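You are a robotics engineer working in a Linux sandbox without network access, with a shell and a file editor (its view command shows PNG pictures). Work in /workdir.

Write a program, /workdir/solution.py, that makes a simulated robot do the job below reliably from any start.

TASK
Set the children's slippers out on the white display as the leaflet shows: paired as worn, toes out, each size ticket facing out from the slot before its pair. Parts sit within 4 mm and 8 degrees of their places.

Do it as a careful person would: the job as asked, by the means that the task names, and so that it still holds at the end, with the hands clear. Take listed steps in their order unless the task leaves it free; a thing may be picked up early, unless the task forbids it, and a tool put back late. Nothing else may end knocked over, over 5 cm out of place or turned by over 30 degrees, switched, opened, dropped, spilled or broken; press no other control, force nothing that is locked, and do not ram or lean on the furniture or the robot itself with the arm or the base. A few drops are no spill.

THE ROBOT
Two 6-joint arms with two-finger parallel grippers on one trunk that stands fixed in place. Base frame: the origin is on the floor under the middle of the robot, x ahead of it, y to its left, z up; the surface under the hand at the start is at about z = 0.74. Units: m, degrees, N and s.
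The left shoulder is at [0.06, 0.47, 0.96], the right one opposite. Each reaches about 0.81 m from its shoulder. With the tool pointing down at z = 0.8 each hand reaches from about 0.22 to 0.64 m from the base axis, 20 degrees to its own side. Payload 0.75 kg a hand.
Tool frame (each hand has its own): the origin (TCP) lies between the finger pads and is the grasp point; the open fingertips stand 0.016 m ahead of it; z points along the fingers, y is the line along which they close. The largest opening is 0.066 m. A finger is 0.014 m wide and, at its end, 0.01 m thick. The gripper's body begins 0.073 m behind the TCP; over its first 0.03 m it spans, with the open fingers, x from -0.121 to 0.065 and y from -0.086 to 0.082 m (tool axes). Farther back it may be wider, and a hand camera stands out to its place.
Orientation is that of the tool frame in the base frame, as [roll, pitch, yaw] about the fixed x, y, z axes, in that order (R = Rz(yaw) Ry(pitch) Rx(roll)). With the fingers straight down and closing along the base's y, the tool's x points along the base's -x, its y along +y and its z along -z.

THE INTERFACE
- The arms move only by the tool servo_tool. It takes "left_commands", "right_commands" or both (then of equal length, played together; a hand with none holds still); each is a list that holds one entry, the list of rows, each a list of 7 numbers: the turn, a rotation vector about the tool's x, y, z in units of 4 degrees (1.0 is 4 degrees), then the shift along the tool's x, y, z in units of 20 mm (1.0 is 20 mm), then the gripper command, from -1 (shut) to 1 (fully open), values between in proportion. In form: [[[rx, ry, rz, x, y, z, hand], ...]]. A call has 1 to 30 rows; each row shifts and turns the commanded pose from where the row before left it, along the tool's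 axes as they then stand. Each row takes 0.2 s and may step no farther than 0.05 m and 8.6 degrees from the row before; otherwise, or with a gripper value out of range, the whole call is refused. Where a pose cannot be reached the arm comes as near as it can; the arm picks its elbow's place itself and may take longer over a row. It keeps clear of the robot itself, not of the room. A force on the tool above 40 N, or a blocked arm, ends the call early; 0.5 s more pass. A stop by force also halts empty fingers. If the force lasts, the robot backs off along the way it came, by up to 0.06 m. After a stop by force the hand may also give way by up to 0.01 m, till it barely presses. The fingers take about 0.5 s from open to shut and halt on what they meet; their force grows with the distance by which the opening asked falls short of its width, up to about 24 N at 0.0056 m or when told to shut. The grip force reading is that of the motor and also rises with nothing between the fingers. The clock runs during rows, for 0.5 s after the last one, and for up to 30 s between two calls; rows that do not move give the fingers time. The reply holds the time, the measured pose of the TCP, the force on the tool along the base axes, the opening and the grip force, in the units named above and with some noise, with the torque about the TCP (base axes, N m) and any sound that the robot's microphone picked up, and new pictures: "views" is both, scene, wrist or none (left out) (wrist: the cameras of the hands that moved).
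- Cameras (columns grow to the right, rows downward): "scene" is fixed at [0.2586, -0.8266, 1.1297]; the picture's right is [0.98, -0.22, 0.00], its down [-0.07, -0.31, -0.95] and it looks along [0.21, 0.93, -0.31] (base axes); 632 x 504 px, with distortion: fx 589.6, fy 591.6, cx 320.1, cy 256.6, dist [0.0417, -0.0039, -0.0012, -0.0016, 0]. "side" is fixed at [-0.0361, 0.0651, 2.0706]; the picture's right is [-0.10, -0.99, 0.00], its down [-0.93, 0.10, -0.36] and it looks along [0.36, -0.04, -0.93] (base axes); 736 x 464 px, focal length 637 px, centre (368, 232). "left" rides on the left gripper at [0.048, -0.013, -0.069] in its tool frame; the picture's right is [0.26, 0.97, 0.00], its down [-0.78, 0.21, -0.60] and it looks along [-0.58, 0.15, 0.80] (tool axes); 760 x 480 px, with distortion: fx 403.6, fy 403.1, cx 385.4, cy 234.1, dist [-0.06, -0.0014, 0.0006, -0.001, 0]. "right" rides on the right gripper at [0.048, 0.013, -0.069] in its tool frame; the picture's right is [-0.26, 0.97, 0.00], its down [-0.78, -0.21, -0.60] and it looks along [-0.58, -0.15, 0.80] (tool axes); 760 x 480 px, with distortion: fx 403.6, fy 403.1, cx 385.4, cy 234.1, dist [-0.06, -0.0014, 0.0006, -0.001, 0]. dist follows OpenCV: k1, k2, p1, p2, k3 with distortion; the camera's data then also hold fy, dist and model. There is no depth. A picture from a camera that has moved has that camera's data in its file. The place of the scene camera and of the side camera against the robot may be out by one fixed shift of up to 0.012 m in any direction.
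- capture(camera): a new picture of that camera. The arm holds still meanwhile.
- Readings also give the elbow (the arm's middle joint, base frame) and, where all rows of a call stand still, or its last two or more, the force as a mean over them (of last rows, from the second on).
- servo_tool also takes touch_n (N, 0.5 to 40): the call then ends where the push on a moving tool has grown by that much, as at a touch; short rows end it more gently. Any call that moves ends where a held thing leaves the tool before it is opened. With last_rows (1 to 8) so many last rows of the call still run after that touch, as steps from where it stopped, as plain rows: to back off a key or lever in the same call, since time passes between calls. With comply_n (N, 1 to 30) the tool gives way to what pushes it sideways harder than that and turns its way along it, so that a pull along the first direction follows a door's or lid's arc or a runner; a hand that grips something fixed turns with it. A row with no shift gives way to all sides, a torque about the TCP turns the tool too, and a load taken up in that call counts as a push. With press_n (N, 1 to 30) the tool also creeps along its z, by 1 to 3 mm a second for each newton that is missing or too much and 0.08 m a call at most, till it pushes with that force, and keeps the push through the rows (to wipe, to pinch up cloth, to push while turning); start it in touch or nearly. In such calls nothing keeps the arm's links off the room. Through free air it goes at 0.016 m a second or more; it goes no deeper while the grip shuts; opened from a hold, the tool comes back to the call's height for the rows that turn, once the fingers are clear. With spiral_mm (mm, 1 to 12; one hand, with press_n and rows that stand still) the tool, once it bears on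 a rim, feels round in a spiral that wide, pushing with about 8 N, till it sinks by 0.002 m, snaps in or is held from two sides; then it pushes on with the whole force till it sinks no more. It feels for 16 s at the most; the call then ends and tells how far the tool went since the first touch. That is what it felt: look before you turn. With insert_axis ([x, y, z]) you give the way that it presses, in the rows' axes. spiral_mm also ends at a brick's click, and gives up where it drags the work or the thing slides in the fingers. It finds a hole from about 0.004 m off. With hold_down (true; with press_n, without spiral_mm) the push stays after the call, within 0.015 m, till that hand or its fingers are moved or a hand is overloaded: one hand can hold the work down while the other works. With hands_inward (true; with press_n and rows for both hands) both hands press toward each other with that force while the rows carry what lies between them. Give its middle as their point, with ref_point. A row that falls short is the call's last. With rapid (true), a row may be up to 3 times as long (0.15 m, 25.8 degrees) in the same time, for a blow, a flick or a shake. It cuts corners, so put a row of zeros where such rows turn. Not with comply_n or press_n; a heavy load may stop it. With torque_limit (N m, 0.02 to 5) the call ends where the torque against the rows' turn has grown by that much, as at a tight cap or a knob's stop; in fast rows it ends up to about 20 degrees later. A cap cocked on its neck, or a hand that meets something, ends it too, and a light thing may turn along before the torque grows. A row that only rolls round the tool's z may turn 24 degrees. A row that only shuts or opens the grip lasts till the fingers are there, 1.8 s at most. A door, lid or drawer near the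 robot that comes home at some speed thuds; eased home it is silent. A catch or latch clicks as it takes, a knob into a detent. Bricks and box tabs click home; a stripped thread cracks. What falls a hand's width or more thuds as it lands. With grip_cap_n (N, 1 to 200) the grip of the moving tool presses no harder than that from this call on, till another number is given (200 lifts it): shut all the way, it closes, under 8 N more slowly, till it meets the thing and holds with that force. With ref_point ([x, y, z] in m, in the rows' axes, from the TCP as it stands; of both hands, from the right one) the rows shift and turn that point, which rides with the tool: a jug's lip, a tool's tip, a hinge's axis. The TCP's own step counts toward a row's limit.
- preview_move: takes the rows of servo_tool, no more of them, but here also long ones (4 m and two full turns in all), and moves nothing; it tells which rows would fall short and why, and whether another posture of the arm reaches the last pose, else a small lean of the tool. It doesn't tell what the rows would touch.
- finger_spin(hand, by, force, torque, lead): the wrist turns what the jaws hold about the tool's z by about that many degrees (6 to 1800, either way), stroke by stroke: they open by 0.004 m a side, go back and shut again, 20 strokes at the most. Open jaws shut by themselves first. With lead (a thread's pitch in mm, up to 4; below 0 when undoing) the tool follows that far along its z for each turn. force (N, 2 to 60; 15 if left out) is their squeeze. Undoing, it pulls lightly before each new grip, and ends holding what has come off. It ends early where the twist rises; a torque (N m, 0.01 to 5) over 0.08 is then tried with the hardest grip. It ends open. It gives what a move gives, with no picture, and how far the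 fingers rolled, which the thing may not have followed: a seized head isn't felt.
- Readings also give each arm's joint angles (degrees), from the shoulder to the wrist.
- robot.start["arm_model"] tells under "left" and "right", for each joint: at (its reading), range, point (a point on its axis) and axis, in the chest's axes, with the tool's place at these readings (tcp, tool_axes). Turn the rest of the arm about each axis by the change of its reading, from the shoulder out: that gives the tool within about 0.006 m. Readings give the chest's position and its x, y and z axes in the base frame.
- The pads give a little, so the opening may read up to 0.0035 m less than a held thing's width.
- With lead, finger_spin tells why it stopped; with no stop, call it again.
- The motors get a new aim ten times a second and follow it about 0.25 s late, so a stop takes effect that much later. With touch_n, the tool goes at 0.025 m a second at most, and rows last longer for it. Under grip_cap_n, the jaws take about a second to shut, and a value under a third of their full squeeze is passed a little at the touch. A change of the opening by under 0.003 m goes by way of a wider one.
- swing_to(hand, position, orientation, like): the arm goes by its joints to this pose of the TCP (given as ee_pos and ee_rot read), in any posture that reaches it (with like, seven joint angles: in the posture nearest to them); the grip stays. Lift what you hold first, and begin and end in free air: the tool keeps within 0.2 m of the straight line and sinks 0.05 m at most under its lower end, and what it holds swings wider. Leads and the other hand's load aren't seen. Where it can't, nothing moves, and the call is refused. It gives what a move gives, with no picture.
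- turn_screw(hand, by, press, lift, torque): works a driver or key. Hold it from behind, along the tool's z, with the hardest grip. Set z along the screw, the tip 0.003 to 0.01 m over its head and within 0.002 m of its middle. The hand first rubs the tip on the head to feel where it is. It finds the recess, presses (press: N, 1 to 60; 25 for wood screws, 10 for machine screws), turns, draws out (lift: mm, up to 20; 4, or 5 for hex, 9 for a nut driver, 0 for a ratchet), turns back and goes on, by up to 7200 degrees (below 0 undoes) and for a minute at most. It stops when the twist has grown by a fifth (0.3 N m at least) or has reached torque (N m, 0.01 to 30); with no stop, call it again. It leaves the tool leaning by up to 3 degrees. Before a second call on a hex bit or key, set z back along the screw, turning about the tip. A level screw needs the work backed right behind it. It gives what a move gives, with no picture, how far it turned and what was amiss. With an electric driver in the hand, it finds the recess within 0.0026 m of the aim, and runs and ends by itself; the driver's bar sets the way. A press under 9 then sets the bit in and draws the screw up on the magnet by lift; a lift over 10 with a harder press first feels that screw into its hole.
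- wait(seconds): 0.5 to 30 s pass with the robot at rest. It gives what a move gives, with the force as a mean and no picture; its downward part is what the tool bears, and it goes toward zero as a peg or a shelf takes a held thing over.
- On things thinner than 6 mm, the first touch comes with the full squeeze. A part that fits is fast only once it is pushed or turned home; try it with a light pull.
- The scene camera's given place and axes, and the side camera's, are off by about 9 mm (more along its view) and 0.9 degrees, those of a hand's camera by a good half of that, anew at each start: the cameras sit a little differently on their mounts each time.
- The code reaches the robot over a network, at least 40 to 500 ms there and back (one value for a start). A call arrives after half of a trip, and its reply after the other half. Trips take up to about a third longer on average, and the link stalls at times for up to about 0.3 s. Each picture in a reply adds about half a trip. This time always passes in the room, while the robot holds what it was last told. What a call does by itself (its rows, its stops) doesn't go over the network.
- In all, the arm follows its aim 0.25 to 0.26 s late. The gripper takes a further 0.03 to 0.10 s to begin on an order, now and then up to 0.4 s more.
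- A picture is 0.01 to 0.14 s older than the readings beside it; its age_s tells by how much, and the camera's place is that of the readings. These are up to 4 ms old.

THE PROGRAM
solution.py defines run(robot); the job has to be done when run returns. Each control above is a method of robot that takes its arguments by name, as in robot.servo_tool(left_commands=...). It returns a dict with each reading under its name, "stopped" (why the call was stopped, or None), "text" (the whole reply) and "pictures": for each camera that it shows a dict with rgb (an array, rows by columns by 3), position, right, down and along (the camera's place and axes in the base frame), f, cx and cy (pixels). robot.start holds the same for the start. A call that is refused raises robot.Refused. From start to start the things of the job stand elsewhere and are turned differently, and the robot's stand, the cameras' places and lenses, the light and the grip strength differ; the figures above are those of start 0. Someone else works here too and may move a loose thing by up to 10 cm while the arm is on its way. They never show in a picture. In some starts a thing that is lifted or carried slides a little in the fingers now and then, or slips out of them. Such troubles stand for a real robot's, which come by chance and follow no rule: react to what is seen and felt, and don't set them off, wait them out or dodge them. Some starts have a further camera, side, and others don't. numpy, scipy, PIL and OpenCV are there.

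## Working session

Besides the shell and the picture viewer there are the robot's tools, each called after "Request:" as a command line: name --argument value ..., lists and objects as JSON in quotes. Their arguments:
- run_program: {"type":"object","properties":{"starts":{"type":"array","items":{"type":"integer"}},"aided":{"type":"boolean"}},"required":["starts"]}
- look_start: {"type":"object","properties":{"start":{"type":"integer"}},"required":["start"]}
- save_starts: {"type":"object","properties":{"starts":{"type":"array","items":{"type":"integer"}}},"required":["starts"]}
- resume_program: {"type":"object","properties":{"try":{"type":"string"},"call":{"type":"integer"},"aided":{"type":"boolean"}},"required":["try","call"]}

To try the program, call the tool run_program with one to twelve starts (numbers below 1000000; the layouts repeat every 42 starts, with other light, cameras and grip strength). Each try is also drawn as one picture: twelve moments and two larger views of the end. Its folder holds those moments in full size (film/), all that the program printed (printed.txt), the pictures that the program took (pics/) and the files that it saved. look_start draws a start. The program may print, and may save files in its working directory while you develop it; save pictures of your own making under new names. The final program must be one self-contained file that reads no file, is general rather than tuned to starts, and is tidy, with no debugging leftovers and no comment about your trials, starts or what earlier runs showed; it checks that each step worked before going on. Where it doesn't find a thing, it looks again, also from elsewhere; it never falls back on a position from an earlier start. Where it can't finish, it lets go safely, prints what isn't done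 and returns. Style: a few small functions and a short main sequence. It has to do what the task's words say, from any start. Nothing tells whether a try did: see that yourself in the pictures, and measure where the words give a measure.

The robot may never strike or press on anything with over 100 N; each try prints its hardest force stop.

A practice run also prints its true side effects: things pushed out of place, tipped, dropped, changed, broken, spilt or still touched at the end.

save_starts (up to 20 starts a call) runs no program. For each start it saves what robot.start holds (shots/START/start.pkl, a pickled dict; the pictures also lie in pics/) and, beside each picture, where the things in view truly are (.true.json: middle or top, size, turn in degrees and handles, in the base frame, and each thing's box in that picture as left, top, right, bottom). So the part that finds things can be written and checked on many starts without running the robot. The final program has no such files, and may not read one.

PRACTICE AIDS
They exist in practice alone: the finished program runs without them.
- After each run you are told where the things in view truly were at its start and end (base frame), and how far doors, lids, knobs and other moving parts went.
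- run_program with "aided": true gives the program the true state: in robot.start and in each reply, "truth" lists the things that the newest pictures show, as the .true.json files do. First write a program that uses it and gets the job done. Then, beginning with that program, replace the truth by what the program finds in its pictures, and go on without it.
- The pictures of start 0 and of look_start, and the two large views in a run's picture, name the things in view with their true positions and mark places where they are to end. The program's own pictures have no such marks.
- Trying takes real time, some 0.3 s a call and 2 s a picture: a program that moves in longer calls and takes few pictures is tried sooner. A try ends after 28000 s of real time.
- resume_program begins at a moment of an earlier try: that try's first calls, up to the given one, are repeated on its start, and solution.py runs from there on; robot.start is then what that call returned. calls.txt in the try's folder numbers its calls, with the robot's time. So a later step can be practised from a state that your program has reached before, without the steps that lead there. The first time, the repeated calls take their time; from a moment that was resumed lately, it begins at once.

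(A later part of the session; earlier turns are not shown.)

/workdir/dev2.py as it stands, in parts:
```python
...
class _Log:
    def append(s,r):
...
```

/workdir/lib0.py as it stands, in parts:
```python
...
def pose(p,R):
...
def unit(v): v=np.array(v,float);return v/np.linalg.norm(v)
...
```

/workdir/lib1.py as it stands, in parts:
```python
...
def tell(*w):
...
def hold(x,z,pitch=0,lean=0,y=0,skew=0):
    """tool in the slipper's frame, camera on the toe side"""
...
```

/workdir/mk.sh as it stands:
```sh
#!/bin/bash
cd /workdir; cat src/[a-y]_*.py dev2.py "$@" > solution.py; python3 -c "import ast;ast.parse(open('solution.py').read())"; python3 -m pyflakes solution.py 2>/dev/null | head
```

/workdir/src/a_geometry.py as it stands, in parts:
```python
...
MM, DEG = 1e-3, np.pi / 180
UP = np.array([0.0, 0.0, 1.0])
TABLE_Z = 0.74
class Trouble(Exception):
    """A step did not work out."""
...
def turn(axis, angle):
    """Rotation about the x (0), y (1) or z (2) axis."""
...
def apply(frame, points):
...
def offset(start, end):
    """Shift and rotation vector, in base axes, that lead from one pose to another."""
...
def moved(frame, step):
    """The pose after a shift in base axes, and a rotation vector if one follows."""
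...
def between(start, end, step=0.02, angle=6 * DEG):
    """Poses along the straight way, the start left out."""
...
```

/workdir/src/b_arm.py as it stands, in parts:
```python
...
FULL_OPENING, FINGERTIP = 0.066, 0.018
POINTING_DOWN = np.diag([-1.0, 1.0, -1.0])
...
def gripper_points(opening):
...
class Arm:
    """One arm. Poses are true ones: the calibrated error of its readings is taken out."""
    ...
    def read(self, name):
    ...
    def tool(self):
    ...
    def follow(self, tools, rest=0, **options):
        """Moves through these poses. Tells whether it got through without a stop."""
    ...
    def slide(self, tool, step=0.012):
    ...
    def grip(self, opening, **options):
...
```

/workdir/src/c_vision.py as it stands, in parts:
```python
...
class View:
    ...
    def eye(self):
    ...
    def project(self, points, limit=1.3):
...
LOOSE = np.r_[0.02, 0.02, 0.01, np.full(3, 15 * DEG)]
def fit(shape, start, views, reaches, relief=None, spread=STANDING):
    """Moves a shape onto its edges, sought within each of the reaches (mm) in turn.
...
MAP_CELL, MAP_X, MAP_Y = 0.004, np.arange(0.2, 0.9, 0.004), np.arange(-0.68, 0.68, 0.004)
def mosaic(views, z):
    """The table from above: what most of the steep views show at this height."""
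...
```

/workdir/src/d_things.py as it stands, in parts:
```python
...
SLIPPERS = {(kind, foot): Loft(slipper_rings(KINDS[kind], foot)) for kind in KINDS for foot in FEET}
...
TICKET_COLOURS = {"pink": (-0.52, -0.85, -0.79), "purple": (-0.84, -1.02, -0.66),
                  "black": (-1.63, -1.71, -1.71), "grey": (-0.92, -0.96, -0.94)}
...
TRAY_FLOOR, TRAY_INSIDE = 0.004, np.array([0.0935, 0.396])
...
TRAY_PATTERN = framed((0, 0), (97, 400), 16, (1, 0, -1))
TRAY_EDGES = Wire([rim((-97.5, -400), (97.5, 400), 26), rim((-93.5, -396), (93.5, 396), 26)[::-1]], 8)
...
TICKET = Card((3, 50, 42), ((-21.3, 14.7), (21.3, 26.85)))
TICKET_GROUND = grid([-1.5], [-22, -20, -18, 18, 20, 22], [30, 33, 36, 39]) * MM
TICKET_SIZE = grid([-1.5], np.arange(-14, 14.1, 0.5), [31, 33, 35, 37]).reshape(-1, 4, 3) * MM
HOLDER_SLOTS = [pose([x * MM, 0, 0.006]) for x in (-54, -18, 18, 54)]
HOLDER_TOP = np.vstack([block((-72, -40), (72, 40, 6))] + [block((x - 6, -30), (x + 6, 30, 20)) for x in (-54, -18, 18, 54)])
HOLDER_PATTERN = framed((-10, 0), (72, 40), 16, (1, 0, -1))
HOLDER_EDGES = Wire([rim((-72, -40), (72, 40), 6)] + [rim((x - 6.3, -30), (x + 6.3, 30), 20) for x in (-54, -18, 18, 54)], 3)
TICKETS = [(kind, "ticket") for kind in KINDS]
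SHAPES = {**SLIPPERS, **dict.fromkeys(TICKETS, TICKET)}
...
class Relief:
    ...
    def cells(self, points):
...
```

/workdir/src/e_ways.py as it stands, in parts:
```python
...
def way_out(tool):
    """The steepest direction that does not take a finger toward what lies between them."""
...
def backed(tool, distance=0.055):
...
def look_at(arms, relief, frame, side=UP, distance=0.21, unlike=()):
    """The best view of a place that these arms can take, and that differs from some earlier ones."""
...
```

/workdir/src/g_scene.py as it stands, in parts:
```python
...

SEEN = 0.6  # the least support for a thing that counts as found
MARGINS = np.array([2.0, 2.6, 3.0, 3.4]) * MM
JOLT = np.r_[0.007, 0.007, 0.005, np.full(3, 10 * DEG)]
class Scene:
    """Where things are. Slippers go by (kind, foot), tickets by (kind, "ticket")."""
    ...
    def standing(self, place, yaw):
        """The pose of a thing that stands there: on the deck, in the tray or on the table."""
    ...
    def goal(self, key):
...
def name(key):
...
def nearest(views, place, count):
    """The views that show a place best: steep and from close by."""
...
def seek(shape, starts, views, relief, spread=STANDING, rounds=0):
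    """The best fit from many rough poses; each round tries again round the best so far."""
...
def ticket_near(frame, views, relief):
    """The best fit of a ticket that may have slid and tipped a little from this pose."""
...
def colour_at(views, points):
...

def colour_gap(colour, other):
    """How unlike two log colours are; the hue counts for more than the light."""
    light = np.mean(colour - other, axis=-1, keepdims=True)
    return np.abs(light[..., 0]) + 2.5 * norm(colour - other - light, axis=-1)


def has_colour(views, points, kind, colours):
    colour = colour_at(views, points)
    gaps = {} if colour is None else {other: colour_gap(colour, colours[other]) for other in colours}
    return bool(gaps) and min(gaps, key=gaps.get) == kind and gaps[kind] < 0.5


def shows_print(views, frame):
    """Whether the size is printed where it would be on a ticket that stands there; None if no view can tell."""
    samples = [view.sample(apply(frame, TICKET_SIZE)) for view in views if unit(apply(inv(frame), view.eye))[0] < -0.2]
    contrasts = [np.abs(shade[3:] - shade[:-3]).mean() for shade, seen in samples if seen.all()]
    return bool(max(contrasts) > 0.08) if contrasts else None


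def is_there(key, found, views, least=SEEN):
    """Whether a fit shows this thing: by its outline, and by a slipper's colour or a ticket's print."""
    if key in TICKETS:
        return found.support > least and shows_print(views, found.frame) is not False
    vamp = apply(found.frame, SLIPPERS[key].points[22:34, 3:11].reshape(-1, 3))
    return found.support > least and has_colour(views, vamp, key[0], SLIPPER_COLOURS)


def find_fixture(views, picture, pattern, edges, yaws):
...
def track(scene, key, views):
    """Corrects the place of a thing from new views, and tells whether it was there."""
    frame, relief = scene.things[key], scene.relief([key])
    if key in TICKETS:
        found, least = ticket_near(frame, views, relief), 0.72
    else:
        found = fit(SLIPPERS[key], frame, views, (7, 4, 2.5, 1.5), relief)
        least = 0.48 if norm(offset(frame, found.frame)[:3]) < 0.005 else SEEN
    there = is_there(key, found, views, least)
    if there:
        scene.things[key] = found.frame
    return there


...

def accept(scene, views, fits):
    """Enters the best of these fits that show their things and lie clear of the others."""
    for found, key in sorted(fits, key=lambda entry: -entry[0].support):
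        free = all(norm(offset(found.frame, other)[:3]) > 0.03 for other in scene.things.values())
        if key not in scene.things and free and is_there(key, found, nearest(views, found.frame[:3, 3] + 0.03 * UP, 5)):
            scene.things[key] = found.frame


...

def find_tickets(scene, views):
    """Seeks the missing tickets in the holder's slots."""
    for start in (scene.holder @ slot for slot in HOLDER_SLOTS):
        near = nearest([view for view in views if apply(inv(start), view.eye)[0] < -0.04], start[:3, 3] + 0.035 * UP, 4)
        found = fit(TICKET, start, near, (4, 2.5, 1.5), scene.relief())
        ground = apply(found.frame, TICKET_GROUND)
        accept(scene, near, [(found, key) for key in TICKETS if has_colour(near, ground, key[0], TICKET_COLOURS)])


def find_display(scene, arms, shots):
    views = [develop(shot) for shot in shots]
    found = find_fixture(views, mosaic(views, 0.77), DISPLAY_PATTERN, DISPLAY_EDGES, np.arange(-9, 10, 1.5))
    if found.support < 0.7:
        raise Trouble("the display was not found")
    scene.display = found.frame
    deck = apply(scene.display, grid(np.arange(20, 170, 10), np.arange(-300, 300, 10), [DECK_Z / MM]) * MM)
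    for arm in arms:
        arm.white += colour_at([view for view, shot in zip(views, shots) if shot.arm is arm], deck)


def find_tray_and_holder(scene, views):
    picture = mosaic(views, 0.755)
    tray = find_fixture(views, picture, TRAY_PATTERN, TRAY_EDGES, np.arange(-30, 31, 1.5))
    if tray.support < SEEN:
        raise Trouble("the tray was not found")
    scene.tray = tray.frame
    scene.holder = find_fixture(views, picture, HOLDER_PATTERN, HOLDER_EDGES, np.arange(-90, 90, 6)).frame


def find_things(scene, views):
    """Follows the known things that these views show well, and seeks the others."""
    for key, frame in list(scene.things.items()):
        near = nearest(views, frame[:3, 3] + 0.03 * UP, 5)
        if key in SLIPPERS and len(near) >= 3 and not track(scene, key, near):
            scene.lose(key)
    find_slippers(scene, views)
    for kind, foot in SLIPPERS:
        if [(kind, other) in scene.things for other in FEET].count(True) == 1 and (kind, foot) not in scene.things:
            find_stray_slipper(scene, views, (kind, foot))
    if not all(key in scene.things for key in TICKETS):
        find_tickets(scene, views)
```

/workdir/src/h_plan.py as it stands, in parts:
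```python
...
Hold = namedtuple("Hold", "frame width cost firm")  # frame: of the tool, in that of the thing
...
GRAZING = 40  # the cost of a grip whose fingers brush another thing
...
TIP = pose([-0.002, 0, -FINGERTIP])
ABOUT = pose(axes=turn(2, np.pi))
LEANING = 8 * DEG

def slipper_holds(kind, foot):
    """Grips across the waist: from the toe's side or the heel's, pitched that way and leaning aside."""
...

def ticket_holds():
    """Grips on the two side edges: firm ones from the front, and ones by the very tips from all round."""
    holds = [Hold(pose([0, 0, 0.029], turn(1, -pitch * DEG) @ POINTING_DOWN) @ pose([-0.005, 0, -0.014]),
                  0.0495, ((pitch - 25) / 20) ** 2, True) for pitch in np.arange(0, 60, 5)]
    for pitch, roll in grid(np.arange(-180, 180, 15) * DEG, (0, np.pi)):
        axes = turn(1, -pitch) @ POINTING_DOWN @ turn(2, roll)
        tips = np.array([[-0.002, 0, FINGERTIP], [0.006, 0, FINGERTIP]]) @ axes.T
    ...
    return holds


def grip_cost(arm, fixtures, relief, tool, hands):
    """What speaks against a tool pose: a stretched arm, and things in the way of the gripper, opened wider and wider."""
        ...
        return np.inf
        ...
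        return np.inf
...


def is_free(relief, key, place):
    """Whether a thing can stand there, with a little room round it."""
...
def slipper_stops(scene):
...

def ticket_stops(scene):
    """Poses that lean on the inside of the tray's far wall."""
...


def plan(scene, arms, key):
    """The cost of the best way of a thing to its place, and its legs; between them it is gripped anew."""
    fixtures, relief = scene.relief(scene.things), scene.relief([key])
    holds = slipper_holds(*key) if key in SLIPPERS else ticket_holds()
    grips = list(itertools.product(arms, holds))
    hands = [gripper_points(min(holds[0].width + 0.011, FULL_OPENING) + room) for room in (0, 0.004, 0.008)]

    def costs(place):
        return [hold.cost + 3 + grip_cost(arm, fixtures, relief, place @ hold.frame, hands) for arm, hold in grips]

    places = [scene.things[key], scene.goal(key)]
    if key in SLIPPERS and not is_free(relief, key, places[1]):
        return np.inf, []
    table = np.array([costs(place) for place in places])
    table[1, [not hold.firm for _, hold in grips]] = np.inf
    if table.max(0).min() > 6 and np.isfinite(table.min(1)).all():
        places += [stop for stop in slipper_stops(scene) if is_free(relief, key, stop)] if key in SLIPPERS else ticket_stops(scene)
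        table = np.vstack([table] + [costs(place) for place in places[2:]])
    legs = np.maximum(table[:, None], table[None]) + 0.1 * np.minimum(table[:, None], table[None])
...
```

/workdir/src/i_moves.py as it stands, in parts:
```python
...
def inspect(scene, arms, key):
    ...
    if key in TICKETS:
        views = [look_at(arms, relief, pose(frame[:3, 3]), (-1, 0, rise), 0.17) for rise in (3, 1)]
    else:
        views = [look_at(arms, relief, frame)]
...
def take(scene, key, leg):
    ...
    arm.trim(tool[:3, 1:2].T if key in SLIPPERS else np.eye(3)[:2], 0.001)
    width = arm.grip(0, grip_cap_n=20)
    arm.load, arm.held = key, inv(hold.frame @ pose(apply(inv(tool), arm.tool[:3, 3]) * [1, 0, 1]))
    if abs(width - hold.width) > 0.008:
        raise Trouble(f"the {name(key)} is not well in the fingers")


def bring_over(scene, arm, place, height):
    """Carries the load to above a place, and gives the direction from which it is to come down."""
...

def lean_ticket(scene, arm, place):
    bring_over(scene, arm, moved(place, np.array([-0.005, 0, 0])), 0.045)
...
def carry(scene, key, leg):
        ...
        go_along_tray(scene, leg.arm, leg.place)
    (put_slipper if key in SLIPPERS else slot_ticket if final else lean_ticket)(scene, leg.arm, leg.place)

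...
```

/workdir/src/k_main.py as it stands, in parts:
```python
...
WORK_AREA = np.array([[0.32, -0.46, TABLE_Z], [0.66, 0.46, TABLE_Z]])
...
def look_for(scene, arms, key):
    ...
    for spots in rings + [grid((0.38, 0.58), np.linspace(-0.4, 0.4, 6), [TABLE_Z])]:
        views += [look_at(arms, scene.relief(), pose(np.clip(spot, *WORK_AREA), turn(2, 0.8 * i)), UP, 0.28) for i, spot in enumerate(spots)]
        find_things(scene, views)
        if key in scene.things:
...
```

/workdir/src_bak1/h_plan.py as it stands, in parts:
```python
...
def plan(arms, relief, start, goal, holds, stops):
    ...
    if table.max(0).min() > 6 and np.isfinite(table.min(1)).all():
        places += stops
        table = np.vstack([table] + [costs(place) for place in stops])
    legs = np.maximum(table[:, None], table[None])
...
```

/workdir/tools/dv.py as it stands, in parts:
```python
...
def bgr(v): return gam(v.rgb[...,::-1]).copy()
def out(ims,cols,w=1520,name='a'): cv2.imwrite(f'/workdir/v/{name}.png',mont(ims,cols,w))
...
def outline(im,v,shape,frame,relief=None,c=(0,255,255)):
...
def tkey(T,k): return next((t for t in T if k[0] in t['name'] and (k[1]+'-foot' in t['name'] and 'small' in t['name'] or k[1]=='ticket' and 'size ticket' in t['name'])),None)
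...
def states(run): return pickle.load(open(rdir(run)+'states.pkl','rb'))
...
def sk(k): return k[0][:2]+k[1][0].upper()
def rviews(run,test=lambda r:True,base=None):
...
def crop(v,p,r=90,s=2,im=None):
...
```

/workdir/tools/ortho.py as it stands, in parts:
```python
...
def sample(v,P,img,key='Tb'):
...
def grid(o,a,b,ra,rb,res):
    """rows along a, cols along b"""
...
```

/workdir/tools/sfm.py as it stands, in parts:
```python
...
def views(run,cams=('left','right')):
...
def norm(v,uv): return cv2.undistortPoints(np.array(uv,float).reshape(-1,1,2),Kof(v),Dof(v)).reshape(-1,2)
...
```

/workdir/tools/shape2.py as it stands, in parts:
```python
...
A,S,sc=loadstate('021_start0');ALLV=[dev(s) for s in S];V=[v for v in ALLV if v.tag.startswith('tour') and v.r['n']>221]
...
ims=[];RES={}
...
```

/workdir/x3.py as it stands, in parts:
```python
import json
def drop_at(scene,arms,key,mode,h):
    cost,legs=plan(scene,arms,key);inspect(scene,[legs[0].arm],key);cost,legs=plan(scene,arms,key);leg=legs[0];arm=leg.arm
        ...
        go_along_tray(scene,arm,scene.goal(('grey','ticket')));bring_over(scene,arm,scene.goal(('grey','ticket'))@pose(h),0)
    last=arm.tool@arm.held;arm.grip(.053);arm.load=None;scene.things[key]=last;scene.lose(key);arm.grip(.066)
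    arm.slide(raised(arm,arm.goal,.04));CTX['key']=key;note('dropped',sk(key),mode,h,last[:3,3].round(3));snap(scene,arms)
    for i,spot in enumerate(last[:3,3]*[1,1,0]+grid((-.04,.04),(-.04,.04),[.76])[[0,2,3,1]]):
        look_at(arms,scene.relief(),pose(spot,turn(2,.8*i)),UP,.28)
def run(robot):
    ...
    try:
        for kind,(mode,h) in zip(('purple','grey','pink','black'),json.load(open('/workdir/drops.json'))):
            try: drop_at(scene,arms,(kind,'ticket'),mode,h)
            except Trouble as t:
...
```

```bash
cd /workdir && cat > tools/ed.py <<'E'
def sub(f,a,b):
    f='/workdir/src/'+f if '/' not in f else f
    s=open(f).read();assert s.count(a)==1,(f,a,s.count(a));open(f,'w').write(s.replace(a,b))
def span(f,a,z,b):
    f='/workdir/src/'+f if '/' not in f else f
    s=open(f).read();i=s.index(a);j=s.index(z,i) if z else len(s);open(f,'w').write(s[:i]+b+s[j:])
E
python3 - <<'E'
exec(open('tools/ed.py').read())
sub('d_things.py','''HOLDER_SLOTS = ''','''TICKET_MIDDLE = pose([0, 0, 0.021])
TICKET_PLAIN = grid([0], (-21, -8, 8, 21), (-17, -10, 10, 17)) * MM  # these two from its middle
TICKET_BESIDE = np.vstack([grid([0], (-30, 30), (-17, -6, 6, 17)), grid([0], (-21, -8, 8, 21), (-26, 26))]) * MM
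TICKET_FLIPS = [TICKET_MIDDLE @ pose(axes=np.diag(signs)) @ inv(TICKET_MIDDLE)
                for signs in ((1, 1, 1), (1, -1, -1), (-1, 1, -1), (-1, -1, 1))]
HOLDER_SLOTS = ''')
span('g_scene.py','def shows_print','def is_there','''def shows_print(views, frame):
    """Whether the size is printed where it would be on a ticket in this pose; None if no view can tell."""
    samples = [view.sample(apply(frame, TICKET_SIZE)) for view in views if unit(apply(inv(frame), view.eye))[0] < -0.2]
    contrasts = [np.median(np.abs(shade[3:] - shade[:-3]).mean(2)) for shade, seen in samples if seen.all()]
    return bool(max(contrasts) > 0.04) if contrasts else None


def read_ticket(found, views, last):
    """The fit turned so that it agrees with the print, and failing that with the ticket's last pose."""
    ranks = {True: 2, None: 1, False: 0}
    return found._replace(frame=max((found.frame @ flip for flip in TICKET_FLIPS),
                                    key=lambda frame: (ranks[shows_print(views, frame)], -norm(offset(last, frame)[3:]))))


''')
sub('g_scene.py','''found, least = ticket_near(frame, views, relief), 0.72''','''found, least = read_ticket(ticket_near(frame, views, relief), views, frame), 0.72''')
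sub('g_scene.py','''def accept(''','''def track_holder(scene, views, guesses=()):
    """Follows the holder, which is dragged when a ticket is drawn, and moves the tickets in it along."""
    starts = [*guesses, *(scene.holder @ pose([x, 0, 0]) for x in (-0.01, 0, 0.01))]
    found = seek(HOLDER_EDGES, starts, nearest(views, starts[0][:3, 3], 4), scene.relief())
    if found.support > SEEN:
        for key in TICKETS:
            inside = inv(scene.holder) @ scene.things.get(key, np.eye(4))
            if any(norm(offset(slot, inside)[:3]) < 0.008 for slot in HOLDER_SLOTS):
                scene.things[key] = found.frame @ inside
        scene.holder = found.frame


def accept(''')
sub('g_scene.py','''def find_display(''','''def ticket_likeness(view, kind):
    """How much each pixel looks like a ticket's ground, in the light from above or from the side."""
    colour = np.array(TICKET_COLOURS[kind], np.float32)
    lit = colour + np.clip(np.mean(view.shade - colour, axis=2, keepdims=True), 0, 0.6)
    return cv2.GaussianBlur(np.exp(-(colour_gap(view.shade, lit) / 0.25) ** 2), (0, 0), 1.5) * view.free


def mean_likeness(views, maps, points):
    """The mean over the views that show them, for rows of points that lie close together."""
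    total = count = 0
    for view, likeness in zip(views, maps):
        pixels = view.project(points)
        total = total + cv2.remap(likeness, pixels, None, cv2.INTER_LINEAR)
        count = count + cv2.remap(view.free, pixels, None, cv2.INTER_NEAREST)
    return total / (count + 0.5)


def ticket_guesses(scene, views, kind, count=12000):
    """Rough poses whose outline has the ticket's colour inside and not outside, bred from random ones."""
    chance, relief, maps = np.random.default_rng(0), scene.relief(), [ticket_likeness(view, kind) for view in views]
    spots = grid(MAP_X, MAP_Y, [0])
    spots[:, 2] = relief.tight[relief.cells(spots)]
    odds = mean_likeness(views, maps, spots.reshape(len(MAP_X), -1, 3) + 0.005 * UP).ravel() ** 2
    odds = odds * np.where(spots[:, 2] > TABLE_Z + 0.04, 0.05, 1) * (spots[:, 0] < scene.display[0, 3] + 0.25) + 1e-9
    middles = chance.choice(spots, count, p=odds / odds.sum()) + chance.normal(size=(count, 3)) * [0.008, 0.008, 0]
    angles = chance.uniform(-np.pi, np.pi, (count, 3)) * [1, 0.5, 0]
    angles[::2, 1], angles[::3, 2] = np.pi / 2, np.pi / 2
    turns = Rotation.from_euler("ZYX", angles)
    middles[:, 2] += 0.002 + chance.uniform(0, 0.025, count) * np.cos(angles[:, 1])
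    for jolt in (1, 0.7, 0.5, 0.35, 0.25, 0):
        points = middles[:, None] + np.vstack([TICKET_PLAIN, TICKET_BESIDE]) @ turns.as_matrix().transpose(0, 2, 1)
        scores = mean_likeness(views, maps, points) @ np.repeat([1, -1], [len(TICKET_PLAIN), len(TICKET_BESIDE)])
        order = np.argsort(-scores)
        best = order[np.sort(np.unique(np.round(middles[order, :2] / 0.015), axis=0, return_index=True)[1])[:12]]
        if jolt:
            parents, steps = np.repeat(best, 300), chance.normal(size=(3600, 6)) * jolt * JOLT * (np.arange(3600) % 300 > 0)[:, None]
            middles, turns = middles[parents] + steps[:, :3], Rotation.from_rotvec(steps[:, 3:]) * turns[parents]
    return [pose(middles[i], turns[i].as_matrix()) @ inv(TICKET_MIDDLE) for i in best[:5]]


def find_stray_ticket(scene, views, key):
    """Seeks a ticket by its colour, however it lies, and askew in its slot."""
    fits, last = [], scene.lost.get(key, scene.holder)
    for guess in ticket_guesses(scene, views, key[0]) + [scene.goal(key), last]:
        near = nearest(views, (guess @ TICKET_MIDDLE)[:3, 3], 5)
        starts = [guess @ TICKET_MIDDLE @ pose(axes=turn(2, half) @ turn(0, quarter)) @ inv(TICKET_MIDDLE)
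                  for half, quarter in grid((0, np.pi), (0, np.pi / 2))]
        found = read_ticket(seek(TICKET, starts, near, scene.relief(), LOOSE, 2), near, last)
        fits.append((found, key))
    accept(scene, views, fits)


def find_display(''')
span('g_scene.py','def find_tray_and_holder','def find_things','''def find_tray(scene, views):
    found = find_fixture(views, mosaic(views, 0.755), TRAY_PATTERN, TRAY_EDGES, np.arange(-30, 31, 1.5))
    if found.support < SEEN:
        raise Trouble("the tray was not found")
    scene.tray = found.frame


def find_holder(views):
    return find_fixture(views, mosaic(views, 0.755), HOLDER_PATTERN, HOLDER_EDGES, np.arange(-90, 90, 6)).frame


''')
sub('g_scene.py','''        find_tickets(scene, views)
''','''        track_holder(scene, views)
        track_holder(scene, views, [find_holder(views)])
        find_tickets(scene, views)
    for key in TICKETS:
        if key not in scene.things:
            find_stray_ticket(scene, views, key)
''')
sub('k_main.py','''    find_tray_and_holder(scene, views)
''','''    find_tray(scene, views)
    scene.holder = find_holder(views)
''')
sub('k_main.py','''        views += [look_at(arms, scene.relief(), pose(np.clip(spot, *WORK_AREA), turn(2, 0.8 * i)), UP, 0.28) for i, spot in enumerate(spots)]
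''','''        for i, spot in enumerate(spots):
            frame = pose(np.clip(spot, *WORK_AREA), turn(2, 0.8 * (i % 4) - 1.2))
            views.append(look_at(arms, scene.relief(), frame, (-1, 0, 1.8) if key in TICKETS else UP, 0.27))
''')
sub('i_moves.py','''pose(frame[:3, 3]), (-1, 0, rise), 0.17) for rise in (3, 1)]
''','''pose((frame @ TICKET_MIDDLE)[:3, 3] - 0.021 * UP), (-1, 0, rise), 0.17) for rise in (3, 1)]
        track_holder(scene, views)
''')
sub('i_moves.py','''    width = arm.grip(0, grip_cap_n=20)
''','''    if not hold.firm:
        arm.follow(between(arm.goal, moved(arm.goal, -0.007 * way_out(tool)), 0.003), touch_n=9)
    width = arm.grip(0, grip_cap_n=20)
''')
sub('i_moves.py','''        raise Trouble(f"the {name(key)} is not well in the fingers")
''','''        raise Trouble(f"the {name(key)} is not well in the fingers")
    if arm.adrift:
        arm.slide(backed(arm.goal, 0.025))
''')
sub('i_moves.py','def lean_ticket','def rest_ticket');sub('i_moves.py','else lean_ticket','else rest_ticket')
sub('h_plan.py','''ABOUT = pose(axes=turn(2, np.pi))
''','')
span('h_plan.py','def ticket_holds','def grip_cost','''def firm_holds():
    """Grips on a ticket's two side edges, from the front."""
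    return [Hold(pose([0, 0, 0.029], turn(1, -pitch * DEG) @ POINTING_DOWN) @ pose([-0.005, 0, -0.014]),
                 0.0495, ((pitch - 25) / 20) ** 2, True) for pitch in np.arange(0, 60, 5)]


def tip_holds():
    """Grips on two opposite edges of a ticket by the very fingertips, from all round."""
    holds = []
    for crosswise, pitch, roll, along in grid((0, 1), np.arange(-180, 180, 15) * DEG, (0, np.pi), (-1, 0, 1)):
        axes = turn(1, -pitch) @ POINTING_DOWN @ turn(2, roll)
        corners = np.array([[-0.002, 0, FINGERTIP], [0.006, 0, FINGERTIP]]) @ axes.T
        deepest = corners[np.argmax(corners[:, 0] * np.sin(pitch))]
        frame = TICKET_MIDDLE @ pose(axes=turn(0, crosswise * np.pi / 2)) @ pose(0.012 * along * UP - deepest, axes)
        holds.append(Hold(frame, 0.0495 - 0.008 * crosswise, 7 + 2 * abs(along) + crosswise, False))
    return holds


''')
span('h_plan.py','def ticket_stops','    def costs','''def leaning_stops(scene, places, quarters=(0,), sides=(0,)):
    """Poses in which a ticket leans on the inside of the tray's far wall: on some of its edges, face out or in."""
    foot = TRAY_INSIDE[0] - 0.0015 / np.cos(LEANING) - 0.0217 * np.tan(LEANING)
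    return [scene.tray @ pose([foot, y, TRAY_FLOOR + 0.0015 * np.sin(LEANING)], turn(1, LEANING))
            @ pose((0.021 + 0.004 * (quarter % 2)) * UP, turn(0, quarter * np.pi / 2) @ turn(2, side * np.pi)) @ inv(TICKET_MIDDLE)
            for y, quarter, side in grid(places, quarters, sides)]


def lying_stops(scene):
    """Poses in which a ticket lies flat in the tray, face up or down."""
    return [scene.tray @ pose([0, y, TRAY_FLOOR + 0.0015], turn(2, yaw * DEG) @ turn(1, pitch * DEG)) @ inv(TICKET_MIDDLE)
            for y, yaw, pitch in grid((-0.25, 0, 0.25), (0, 90, 180, 270), (90, -90))]


def cheapest(scene, arms, key, holds, stops):
    """The cost of the best way of a thing to its place, and its legs; at a stop between them it is gripped anew."""
    fixtures, relief = scene.relief(scene.things), scene.relief([key])
    grips = list(itertools.product(arms, holds))
    hands = {width: [gripper_points(min(width + 0.011, FULL_OPENING) + room) for room in (0, 0.004, 0.008)]
             for width in {hold.width for hold in holds}}

''')
sub('h_plan.py','place @ hold.frame, hands)','place @ hold.frame, hands[hold.width])')
sub('h_plan.py','''    if key in SLIPPERS and not is_free(relief, key, places[1]):
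        return np.inf, []
''','')
sub('h_plan.py','''        places += [stop for stop in slipper_stops(scene) if is_free(relief, key, stop)] if key in SLIPPERS else ticket_stops(scene)
''','''        places += stops
''')
open('src/h_plan.py','a').write('''

def plan(scene, arms, key):
    if key in SLIPPERS:
        relief = scene.relief([key])
        if not is_free(relief, key, scene.goal(key)):
            return np.inf, []
        return cheapest(scene, arms, key, slipper_holds(*key), [stop for stop in slipper_stops(scene) if is_free(relief, key, stop)])
    stops = leaning_stops(scene, np.arange(-0.24, 0.25, 0.02))
    upright = cheapest(scene, arms, key, firm_holds(), stops)
    if upright[0] < GRAZING:
        return upright
    stops += leaning_stops(scene, (-0.25, 0, 0.25), range(4), (0, 1)) + lying_stops(scene)
    return cheapest(scene, arms, key, firm_holds() + tip_holds(), stops)
''')
E
cat >> tools/dv.py <<'E'
def tdesc(f):
    m=(f@TICKET_MIDDLE)[:3,3];return '%s n%s up%s'%((m*1e3).round(0),(-f[:3,0]).round(2),f[:3,2].round(2))
def rstate(run,n):
    S=states(run);st=[s for s in S if s['n']<=n];st=st[-1] if st else S[0];sc=Scene();sc.__dict__.update(st['scene']);A=[]
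    for a in st['arms']:
        x=Arm.__new__(Arm);x.__dict__.update(a);A.append(x)
    A[0].other,A[1].other=A[1],A[0]
    return sc,A
E
cat > /tmp/t1.py <<'E'
exec(open('/workdir/tools/dv.py').read())
run=sys.argv[1]
V=list(rviews(run,lambda r:r['tag']=='drop_at'));ims=[]
for i in range(0,len(V),4):
    vs=V[i:i+4];key=vs[0].r['key'];sc,A=rstate(run,vs[0].r['n']);t=next((tkey(v.r['truth'],key) for v in vs if tkey(v.r['truth'],key)),None)
    for k in list(sc.lost):
        if k!=key and k not in sc.things: sc.things[k]=pose([.1,.8,.74])
    t0=time.time();G=ticket_guesses(sc,vs,key[0]);t1=time.time()
    print(key,t and (t['centre'],t['yaw'],t['tilt']),'guess',tdesc(G[0]),'%.1fs'%(t1-t0))
    _acc=accept
    def accept(scene,views,fits):
        if fits and fits[0][1]==key: print('   fits',[(round(f.support,2),int(norm((f.frame@TICKET_MIDDLE)[:3,3]-t['centre'])*1e3)) for f,k in fits])
        _acc(scene,views,fits)
    find_things(sc,vs);accept=_acc
    f=sc.things.get(key);print('   ->',f is not None and tdesc(f),'%.1fs'%(time.time()-t1),'lost:',[sk(k) for k in SHAPES if k not in sc.things])
    for v in vs:
        im=bgr(v)
        if f is not None: outline(im,v,TICKET,f)
        ims.append(crop(v,t['centre'],70,2,im))
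    if f is not None and len(sys.argv)>2:
        t1=time.time();c,legs=plan(sc,A,key);print('   plan %.1f %.0fs'%(c,time.time()-t1))
        for l in legs: print('      ',l.arm.side,l.hold.firm,l.hold.width,'z',l.hold.frame[:3,2].round(2),'->',tdesc(l.place))
out(ims,4,1120,'drop_'+run[:3])
E
python3 /tmp/t1.py 026 p
```

```text
('purple', 'ticket') ([0.432, -0.049, 0.745], -91.0, 90) guess [436. -51. 748.] n[0.04 0.04 1.  ] up[ 1.   -0.04 -0.04] 1.0s
   fits [(np.float64(0.93), 4), (np.float64(0.93), 4), (np.float64(0.92), 4), (np.float64(0.91), 4), (np.float64(0.54), 21), (np.float64(0.72), 121), (np.float64(0.39), 69)]
   -> [435. -52. 745.] n[0.09 0.   1.  ] up[ 1.   -0.02 -0.09] 7.7s lost: []
   plan 27.5 3s
       right False 0.0495 z [0.97 0.   0.26] -> [370. -98. 745.] n[0. 0. 1.] up[ 0.02  1.   -0.  ]
       left False 0.0495 z [ 0.71  0.   -0.71] -> [467. 150. 763.] n[-0.99  0.02  0.14] up[0.14 0.   0.99]
       left True 0.0495 z [ 0.42  0.   -0.91] -> [509.  51. 764.] n[-1.    0.01 -0.  ] up[-0.  0.  1.]
('grey', 'ticket') ([0.506, -0.259, 0.771], -90.0, 10) guess [ 683. -182.  783.] n[ 0.45 -0.24  0.86] up[-0.86 -0.39  0.34] 0.6s
   fits [(np.float64(0.3), 211), (np.float64(0.28), 212), (np.float64(0.33), 212), (np.float64(0.3), 206), (np.float64(0.4), 183), (np.float64(0.74), 8), (np.float64(0.68), 34)]
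   -> [ 507. -264.  764.] n[1.   0.01 0.08] up[ 0.08 -0.13 -0.99] 5.6s lost: []
   plan 34.2 3s
       right False 0.0495 z [-0.71  0.    0.71] -> [370. -98. 745.] n[-0. -0. -1.] up[ 1.   -0.02  0.  ]
       right False 0.0495 z [-0.87  0.   -0.5 ] -> [ 462. -100.  764.] n[ 0.99 -0.02 -0.14] up[0.14 0.   0.99]
       right True 0.0495 z [ 0.09  0.   -1.  ] -> [ 462. -100.  764.] n[-0.99  0.02  0.14] up[0.14 0.   0.99]
       right True 0.0495 z [ 0.42  0.   -0.91] -> [ 506. -265.  765.] n[-1.    0.01 -0.  ] up[-0.  0.  1.]
('pink', 'ticket') ([0.566, -0.424, 0.741], -93.0, 90) guess [ 566. -427.  743.] n[-0.21 -0.12  0.97] up[-0.98  0.08 -0.2 ] 0.7s
   fits [(np.float64(0.93), 3), (np.float64(0.93), 3), (np.float64(0.93), 3), (np.float64(0.93), 3), (np.float64(0.49), 5), (np.float64(0.0), 635), (np.float64(0.36), 87)]
   -> [ 566. -427.  742.] n[0.08 0.02 1.  ] up[ 0.99 -0.07 -0.08] 7.5s lost: []
   plan 27.5 3s
       right False 0.0495 z [ 1.  0. -0.] -> [370. -98. 745.] n[0. 0. 1.] up[ 0.02  1.   -0.  ]
       left False 0.0495 z [ 0.71  0.   -0.71] -> [467. 150. 763.] n[-0.99  0.02  0.14] up[0.14 0.   0.99]
       left True 0.0495 z [ 0.42  0.   -0.91] -> [510. 209. 764.] n[-1.    0.01 -0.  ] up[-0.  0.  1.]
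('black', 'ticket') ([0.743, -0.431, 0.767], -103.0, 0) guess [ 675. -244.  783.] n[-0.76  0.63 -0.15] up[0.04 0.28 0.96] 0.6s
   fits [(np.float64(0.71), 188), (np.float64(0.15), 305), (np.float64(0.32), 211), (np.float64(0.34), 210), (np.float64(0.21), 301), (np.float64(0.0), 400), (np.float64(0.49), 52)]
   -> [ 675. -260.  806.] n[ 0.75 -0.65  0.12] up[-0.05  0.13  0.99] 6.8s lost: []
   plan 68.8 3s
       right False 0.0495 z [-0.71  0.   -0.71] -> [ 462. -100.  764.] n[ 0.99 -0.02 -0.14] up[0.14 0.   0.99]
       right True 0.0495 z [ 0.09  0.   -1.  ] -> [ 462. -100.  764.] n[-0.99  0.02  0.14] up[0.14 0.   0.99]
       right True 0.0495 z [ 0.42  0.   -0.91] -> [ 508. -107.  765.] n[-1.    0.01 -0.  ] up[-0.  0.  1.]
```

```bash
cd /workdir && python3 - <<'E'
exec(open('tools/ed.py').read())
span('g_scene.py','def colour_gap','def has_colour','''def colour_gap(colour, other, lit=0):
    """How unlike two log colours are; the hue counts for more than the light, which may be stronger by lit."""
    light = np.mean(colour - other, axis=-1, keepdims=True)
    return np.abs(light - np.clip(light, 0, lit))[..., 0] + 2.5 * norm(colour - other - light, axis=-1)


''')
span('g_scene.py','def read_ticket','def is_there','''def read_ticket(scene, key, found, views, last):
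    """A ticket's fit, laid flat if that does as well, and turned to agree with its print or else with its last pose."""
    middle, ranks = found.frame @ TICKET_MIDDLE, {True: 2, None: 1, False: 0}
    if abs(middle[2, 0]) > 0.95:
        floor = scene.standing(middle[:3, 3], np.arctan2(middle[1, 2], middle[0, 2]))
        flat = floor @ pose([0, 0, 0.0015], turn(1, np.pi / 2) @ turn(2, np.pi * (middle[2, 0] > 0))) @ inv(TICKET_MIDDLE)
        level = fit(TICKET, flat, views, (3, 2, 1.3, 0.9), scene.relief([key]))
        found = level if level.support > found.support - 0.04 else found
    return found._replace(frame=max((found.frame @ flip for flip in TICKET_FLIPS),
                                    key=lambda frame: (ranks[shows_print(views, frame)], -norm(offset(last, frame)[3:]))))


''')
sub('g_scene.py','read_ticket(ticket_near(frame, views, relief), views, frame), 0.72','read_ticket(scene, key, ticket_near(frame, views, relief), views, frame), TICKET_SEEN')
sub('g_scene.py','''SEEN = 0.6  # the least support for a thing that counts as found
''','''SEEN, TICKET_SEEN = 0.6, 0.72  # the least support for a thing that counts as found
DAYLIGHT = 0.6  # how much brighter a ticket shows when it lies flat
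''')
span('g_scene.py','def ticket_likeness','def mean_likeness','''def ticket_likeness(view, kind):
    gap = colour_gap(view.shade, np.float32(TICKET_COLOURS[kind]), DAYLIGHT)
    return cv2.GaussianBlur(np.exp(-(gap / 0.25) ** 2), (0, 0), 1.5) * view.free


''')
sub('g_scene.py','''        found = read_ticket(seek(TICKET, starts, near, scene.relief(), LOOSE, 2), near, last)
        fits.append((found, key))
''','''        found = read_ticket(scene, key, seek(TICKET, starts, near, scene.relief(), LOOSE, 2), near, last)
        colour = colour_at(near, apply(found.frame, TICKET_GROUND))
        if found.support > TICKET_SEEN and colour is not None and colour_gap(colour, TICKET_COLOURS[key[0]], DAYLIGHT) < 0.4:
            fits.append((found, key))
''')
sub('/workdir/x3.py','''look_at(arms,scene.relief(),pose(spot,turn(2,.8*i)),UP,.28)''','''look_at(arms,scene.relief(),pose(spot,turn(2,.8*i-1.2)),(-1,0,1.8),.27)''')
sub('/workdir/x3.py','''def drop_at(scene,arms,key,mode,h):''','''def drop_at(scene,arms,key,mode,h,tip=0,yaw=0):''')
sub('/workdir/x3.py','''    last=arm.tool@arm.held;''','''    if tip or yaw: arm.slide(moved(arm.goal,np.r_[0,0,0,0,tip*DEG,yaw*DEG]))
    last=arm.tool@arm.held;''')
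sub('/workdir/x3.py','''for kind,(mode,h) in zip(''','''for kind,a in zip(''')
sub('/workdir/x3.py','''drop_at(scene,arms,(kind,'ticket'),mode,h)''','''drop_at(scene,arms,(kind,'ticket'),*a)''')
E
python3 /tmp/t1.py 026; echo '[["lift",0.06,-5],["tray",[0.06,-0.1,0.07],-15,10],["disp",[-0.012,0.02,0.06],-10],["lift",0.05,8]]' > drops.json; ./mk.sh x3.py
```

```text
('purple', 'ticket') ([0.432, -0.049, 0.745], -91.0, 90) guess [436. -51. 748.] n[0.04 0.04 1.  ] up[ 1.   -0.04 -0.04] 0.9s
   fits [(np.float64(0.92), 4), (np.float64(0.92), 4), (np.float64(0.9), 4), (np.float64(0.9), 4)]
   -> [435. -52. 744.] n[0. 0. 1.] up[ 1.   -0.03  0.  ] 7.5s lost: []
('grey', 'ticket') ([0.506, -0.259, 0.771], -90.0, 10) guess [ 683. -182.  783.] n[ 0.45 -0.24  0.86] up[-0.86 -0.39  0.34] 0.6s
   fits [(np.float64(0.74), 8)]
   -> [ 507. -264.  764.] n[1.   0.01 0.08] up[ 0.08 -0.13 -0.99] 5.8s lost: []
('pink', 'ticket') ([0.566, -0.424, 0.741], -93.0, 90) guess [ 566. -427.  743.] n[-0.21 -0.12  0.97] up[-0.98  0.08 -0.2 ] 0.8s
   fits [(np.float64(0.92), 3), (np.float64(0.92), 3), (np.float64(0.92), 3), (np.float64(0.92), 3)]
   -> [ 566. -427.  742.] n[0. 0. 1.] up[ 1.   -0.07  0.  ] 8.6s lost: []
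('black', 'ticket') ([0.743, -0.431, 0.767], -103.0, 0) guess [ 675. -244.  783.] n[-0.76  0.63 -0.15] up[0.04 0.28 0.96] 0.9s
   -> False 6.8s lost: ['blT']
```

Request:
resume_program --try "025_start15" --call 409 --aided true

```text
start 15: the program ran to its end; ended at 1041 s after 116 calls; force stops 0; side effects: none; picture: runs/027_start15/film.png
truly, at the start (base frame, m): small right-foot pink mule middle [0.371, 0.146, 0.765], turned -96.0 degrees; small left-foot pink mule middle [0.368, -0.145, 0.765], turned 95.0 degrees; pink size ticket middle [0.719, -0.424, 0.767], turned -103.0 degrees; small right-foot purple rabbit slipper middle [0.365, -0.338, 0.768], turned 84.0 degrees; small left-foot purple rabbit slipper middle [0.369, -0.047, 0.768], turned -87.0 degrees; purple size ticket middle [0.649, -0.408, 0.767], turned -103.0 degrees; small right-foot black cat slipper middle [0.366, -0.242, 0.769], turned -94.0 degrees; small left-foot black cat slipper middle [0.373, 0.243, 0.77], turned 93.0 degrees; black size ticket middle [0.754, -0.432, 0.767], turned -103.0 degrees; small right-foot grey bear slipper middle [0.37, 0.05, 0.773], turned 87.0 degrees; small left-foot grey bear slipper middle [0.364, -0.435, 0.773], turned -89.0 degrees; grey size ticket middle [0.684, -0.416, 0.767], turned -103.0 degrees; long carton tray middle [0.368, -0.096, 0.753], turned -91.0 degrees; red-dot baby slipper middle [0.36, 0.375, 0.756], turned -87.0 degrees
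truly, at the end (base frame, m): small right-foot pink mule middle [0.606, 0.248, 0.791], turned -97.0 degrees; small left-foot pink mule middle [0.601, 0.176, 0.791], turned -85.0 degrees; pink size ticket middle [0.482, -0.24, 0.753], turned -91.0 degrees; small right-foot purple rabbit slipper middle [0.604, 0.092, 0.794], turned -94.0 degrees; small left-foot purple rabbit slipper middle [0.604, 0.016, 0.794], turned -86.0 degrees; purple size ticket middle [0.637, -0.4, 0.761], turned -65.0 degrees; small right-foot black cat slipper middle [0.606, -0.068, 0.795], turned -93.0 degrees; small left-foot black cat slipper middle [0.605, -0.141, 0.796], turned -86.0 degrees; black size ticket middle [0.775, -0.441, 0.745], turned -97.0 degrees; small right-foot grey bear slipper middle [0.605, -0.225, 0.799], turned -92.0 degrees; small left-foot grey bear slipper middle [0.604, -0.299, 0.799], turned -88.0 degrees; grey size ticket middle [0.415, -0.204, 0.745], turned -80.0 degrees; ticket holder middle [0.691, -0.42, 0.75], turned -102.0 degrees; green scent wick middle [0.58, -0.65, 0.762], turned 90.0 degrees; pink gift box right front ear middle [0.312, 0.533, 0.741], turned to -0.0 degrees (shut 90.0, open 0.0); purple scent wick middle [0.495, -0.65, 0.762], turned 90.0 degrees
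truly, parts that move: pink gift box right front ear turns from 90 (shut) to 0 (open) degrees: -0 at the start, -0 to -0 on the way, -0 at the end; pink gift box front wall turns from 90 (shut) to 0 (open) degrees: 0 at the start, 0 to 0 on the way, 0 at the end; pink gift box right outer wall turns from 90 (shut) to 0 (open) degrees: 0 at the start, 0 to 0 on the way, 0 at the end
```

```bash
cd /workdir && cat runs/027_start15/notes.txt | cut -c1-140; python3 /tmp/t1.py 027 p
```

```text
409 843 restored /workdir/runs/025_start15/ 409 gap 0.94
415 855   seen puT change [-0.2, -0.2, -0.2, -0.3, -0.4, -0.4]
425 870 dropped puT lift 0.06 [ 0.651 -0.413  0.808]
443 900   seen grT change [-2.6, -0.5, 0.0, 0.0, -0.4, 0.1]
453 919 dropped grT tray [0.06, -0.1, 0.07] [ 0.44 -0.2   0.81]
472 952   seen piT change [-4.6, -0.0, 1.0, 0.2, 2.6, 0.2]
483 974 dropped piT disp [-0.012, 0.02, 0.06] [ 0.502 -0.245  0.804]
502 1007   seen blT change [-1.4, -0.7, 1.0, -0.2, -0.6, -0.3]
513 1024 dropped blT lift 0.05 [ 0.742 -0.435  0.8  ]
('purple', 'ticket') ([0.644, -0.4, 0.761], -65.0, 90) guess [ 644. -404.  761.] n[-0.01 -0.02  1.  ] up[0.91 0.41 0.01] 3.5s
   fits [(np.float64(0.91), 4), (np.float64(0.9), 4), (np.float64(0.88), 4), (np.float64(0.84), 4), (np.float64(0.89), 4)]
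   -> [ 644. -404.  763.] n[-0.06 -0.02 -1.  ] up[-0.91 -0.42  0.06] 12.6s lost: []
   plan 24.0 7s
       right False 0.0495 z [-0.87  0.   -0.5 ] -> [ 462. -100.  764.] n[ 0.99 -0.02 -0.14] up[0.14 0.   0.99]
       right True 0.0495 z [ 0.17  0.   -0.98] -> [463. -40. 764.] n[-0.99  0.02  0.14] up[0.14 0.   0.99]
       left True 0.0495 z [ 0.71  0.   -0.71] -> [509.  51. 764.] n[-1.    0.01 -0.  ] up[-0.  0.  1.]
('grey', 'ticket') ([0.415, -0.204, 0.745], -80.0, 90) guess [ 417. -206.  747.] n[-0.04 -0.01 -1.  ] up[ 0.99  0.14 -0.04] 1.2s
   fits [(np.float64(0.89), 3), (np.float64(0.89), 3), (np.float64(0.89), 3), (np.float64(0.89), 3)]
   -> [ 417. -207.  746.] n[-0.13 -0.03 -0.99] up[-0.98 -0.16  0.13] 11.8s lost: []
   plan 21.0 6s
       right False 0.0495 z [-0.87  0.   -0.5 ] -> [ 462. -100.  764.] n[ 0.99 -0.02 -0.14] up[0.14 0.   0.99]
       right True 0.0495 z [ 0.09  0.   -1.  ] -> [ 462. -100.  764.] n[-0.99  0.02  0.14] up[0.14 0.   0.99]
       right True 0.0495 z [ 0.42  0.   -0.91] -> [ 506. -265.  765.] n[-1.    0.01 -0.  ] up[-0.  0.  1.]
('pink', 'ticket') ([0.482, -0.24, 0.753], -91.0, 56) guess [ 482. -243.  756.] n[-0.6   0.01 -0.8 ] up[-0.8   0.01  0.6 ] 0.8s
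   fits [(np.float64(0.87), 3), (np.float64(0.88), 3), (np.float64(0.9), 3), (np.float64(0.81), 3)]
   -> [ 483. -243.  754.] n[-0.54  0.   -0.84] up[-0.84  0.02  0.54] 11.2s lost: []
   plan 20.6 7s
       right False 0.0495 z [-0.5   0.   -0.87] -> [ 457. -350.  765.] n[ 0.99 -0.02 -0.14] up[0.14 0.   0.99]
       right True 0.0495 z [ 0.34  0.   -0.94] -> [464. -20. 764.] n[-0.99  0.02  0.14] up[0.14 0.   0.99]
       left True 0.0495 z [ 0.57  0.   -0.82] -> [510. 209. 764.] n[-1.    0.01 -0.  ] up[-0.  0.  1.]
('black', 'ticket') ([0.775, -0.441, 0.745], -97.0, 99) guess [ 772. -446.  749.] n[ 0.21 -0.06  0.97] up[ 0.96 -0.14 -0.22] 1.2s
   fits [(np.float64(0.94), 5)]
   -> [ 774. -446.  746.] n[ 0.17 -0.03  0.98] up[ 0.98 -0.13 -0.18] 10.4s lost: []
   plan inf 0s
```

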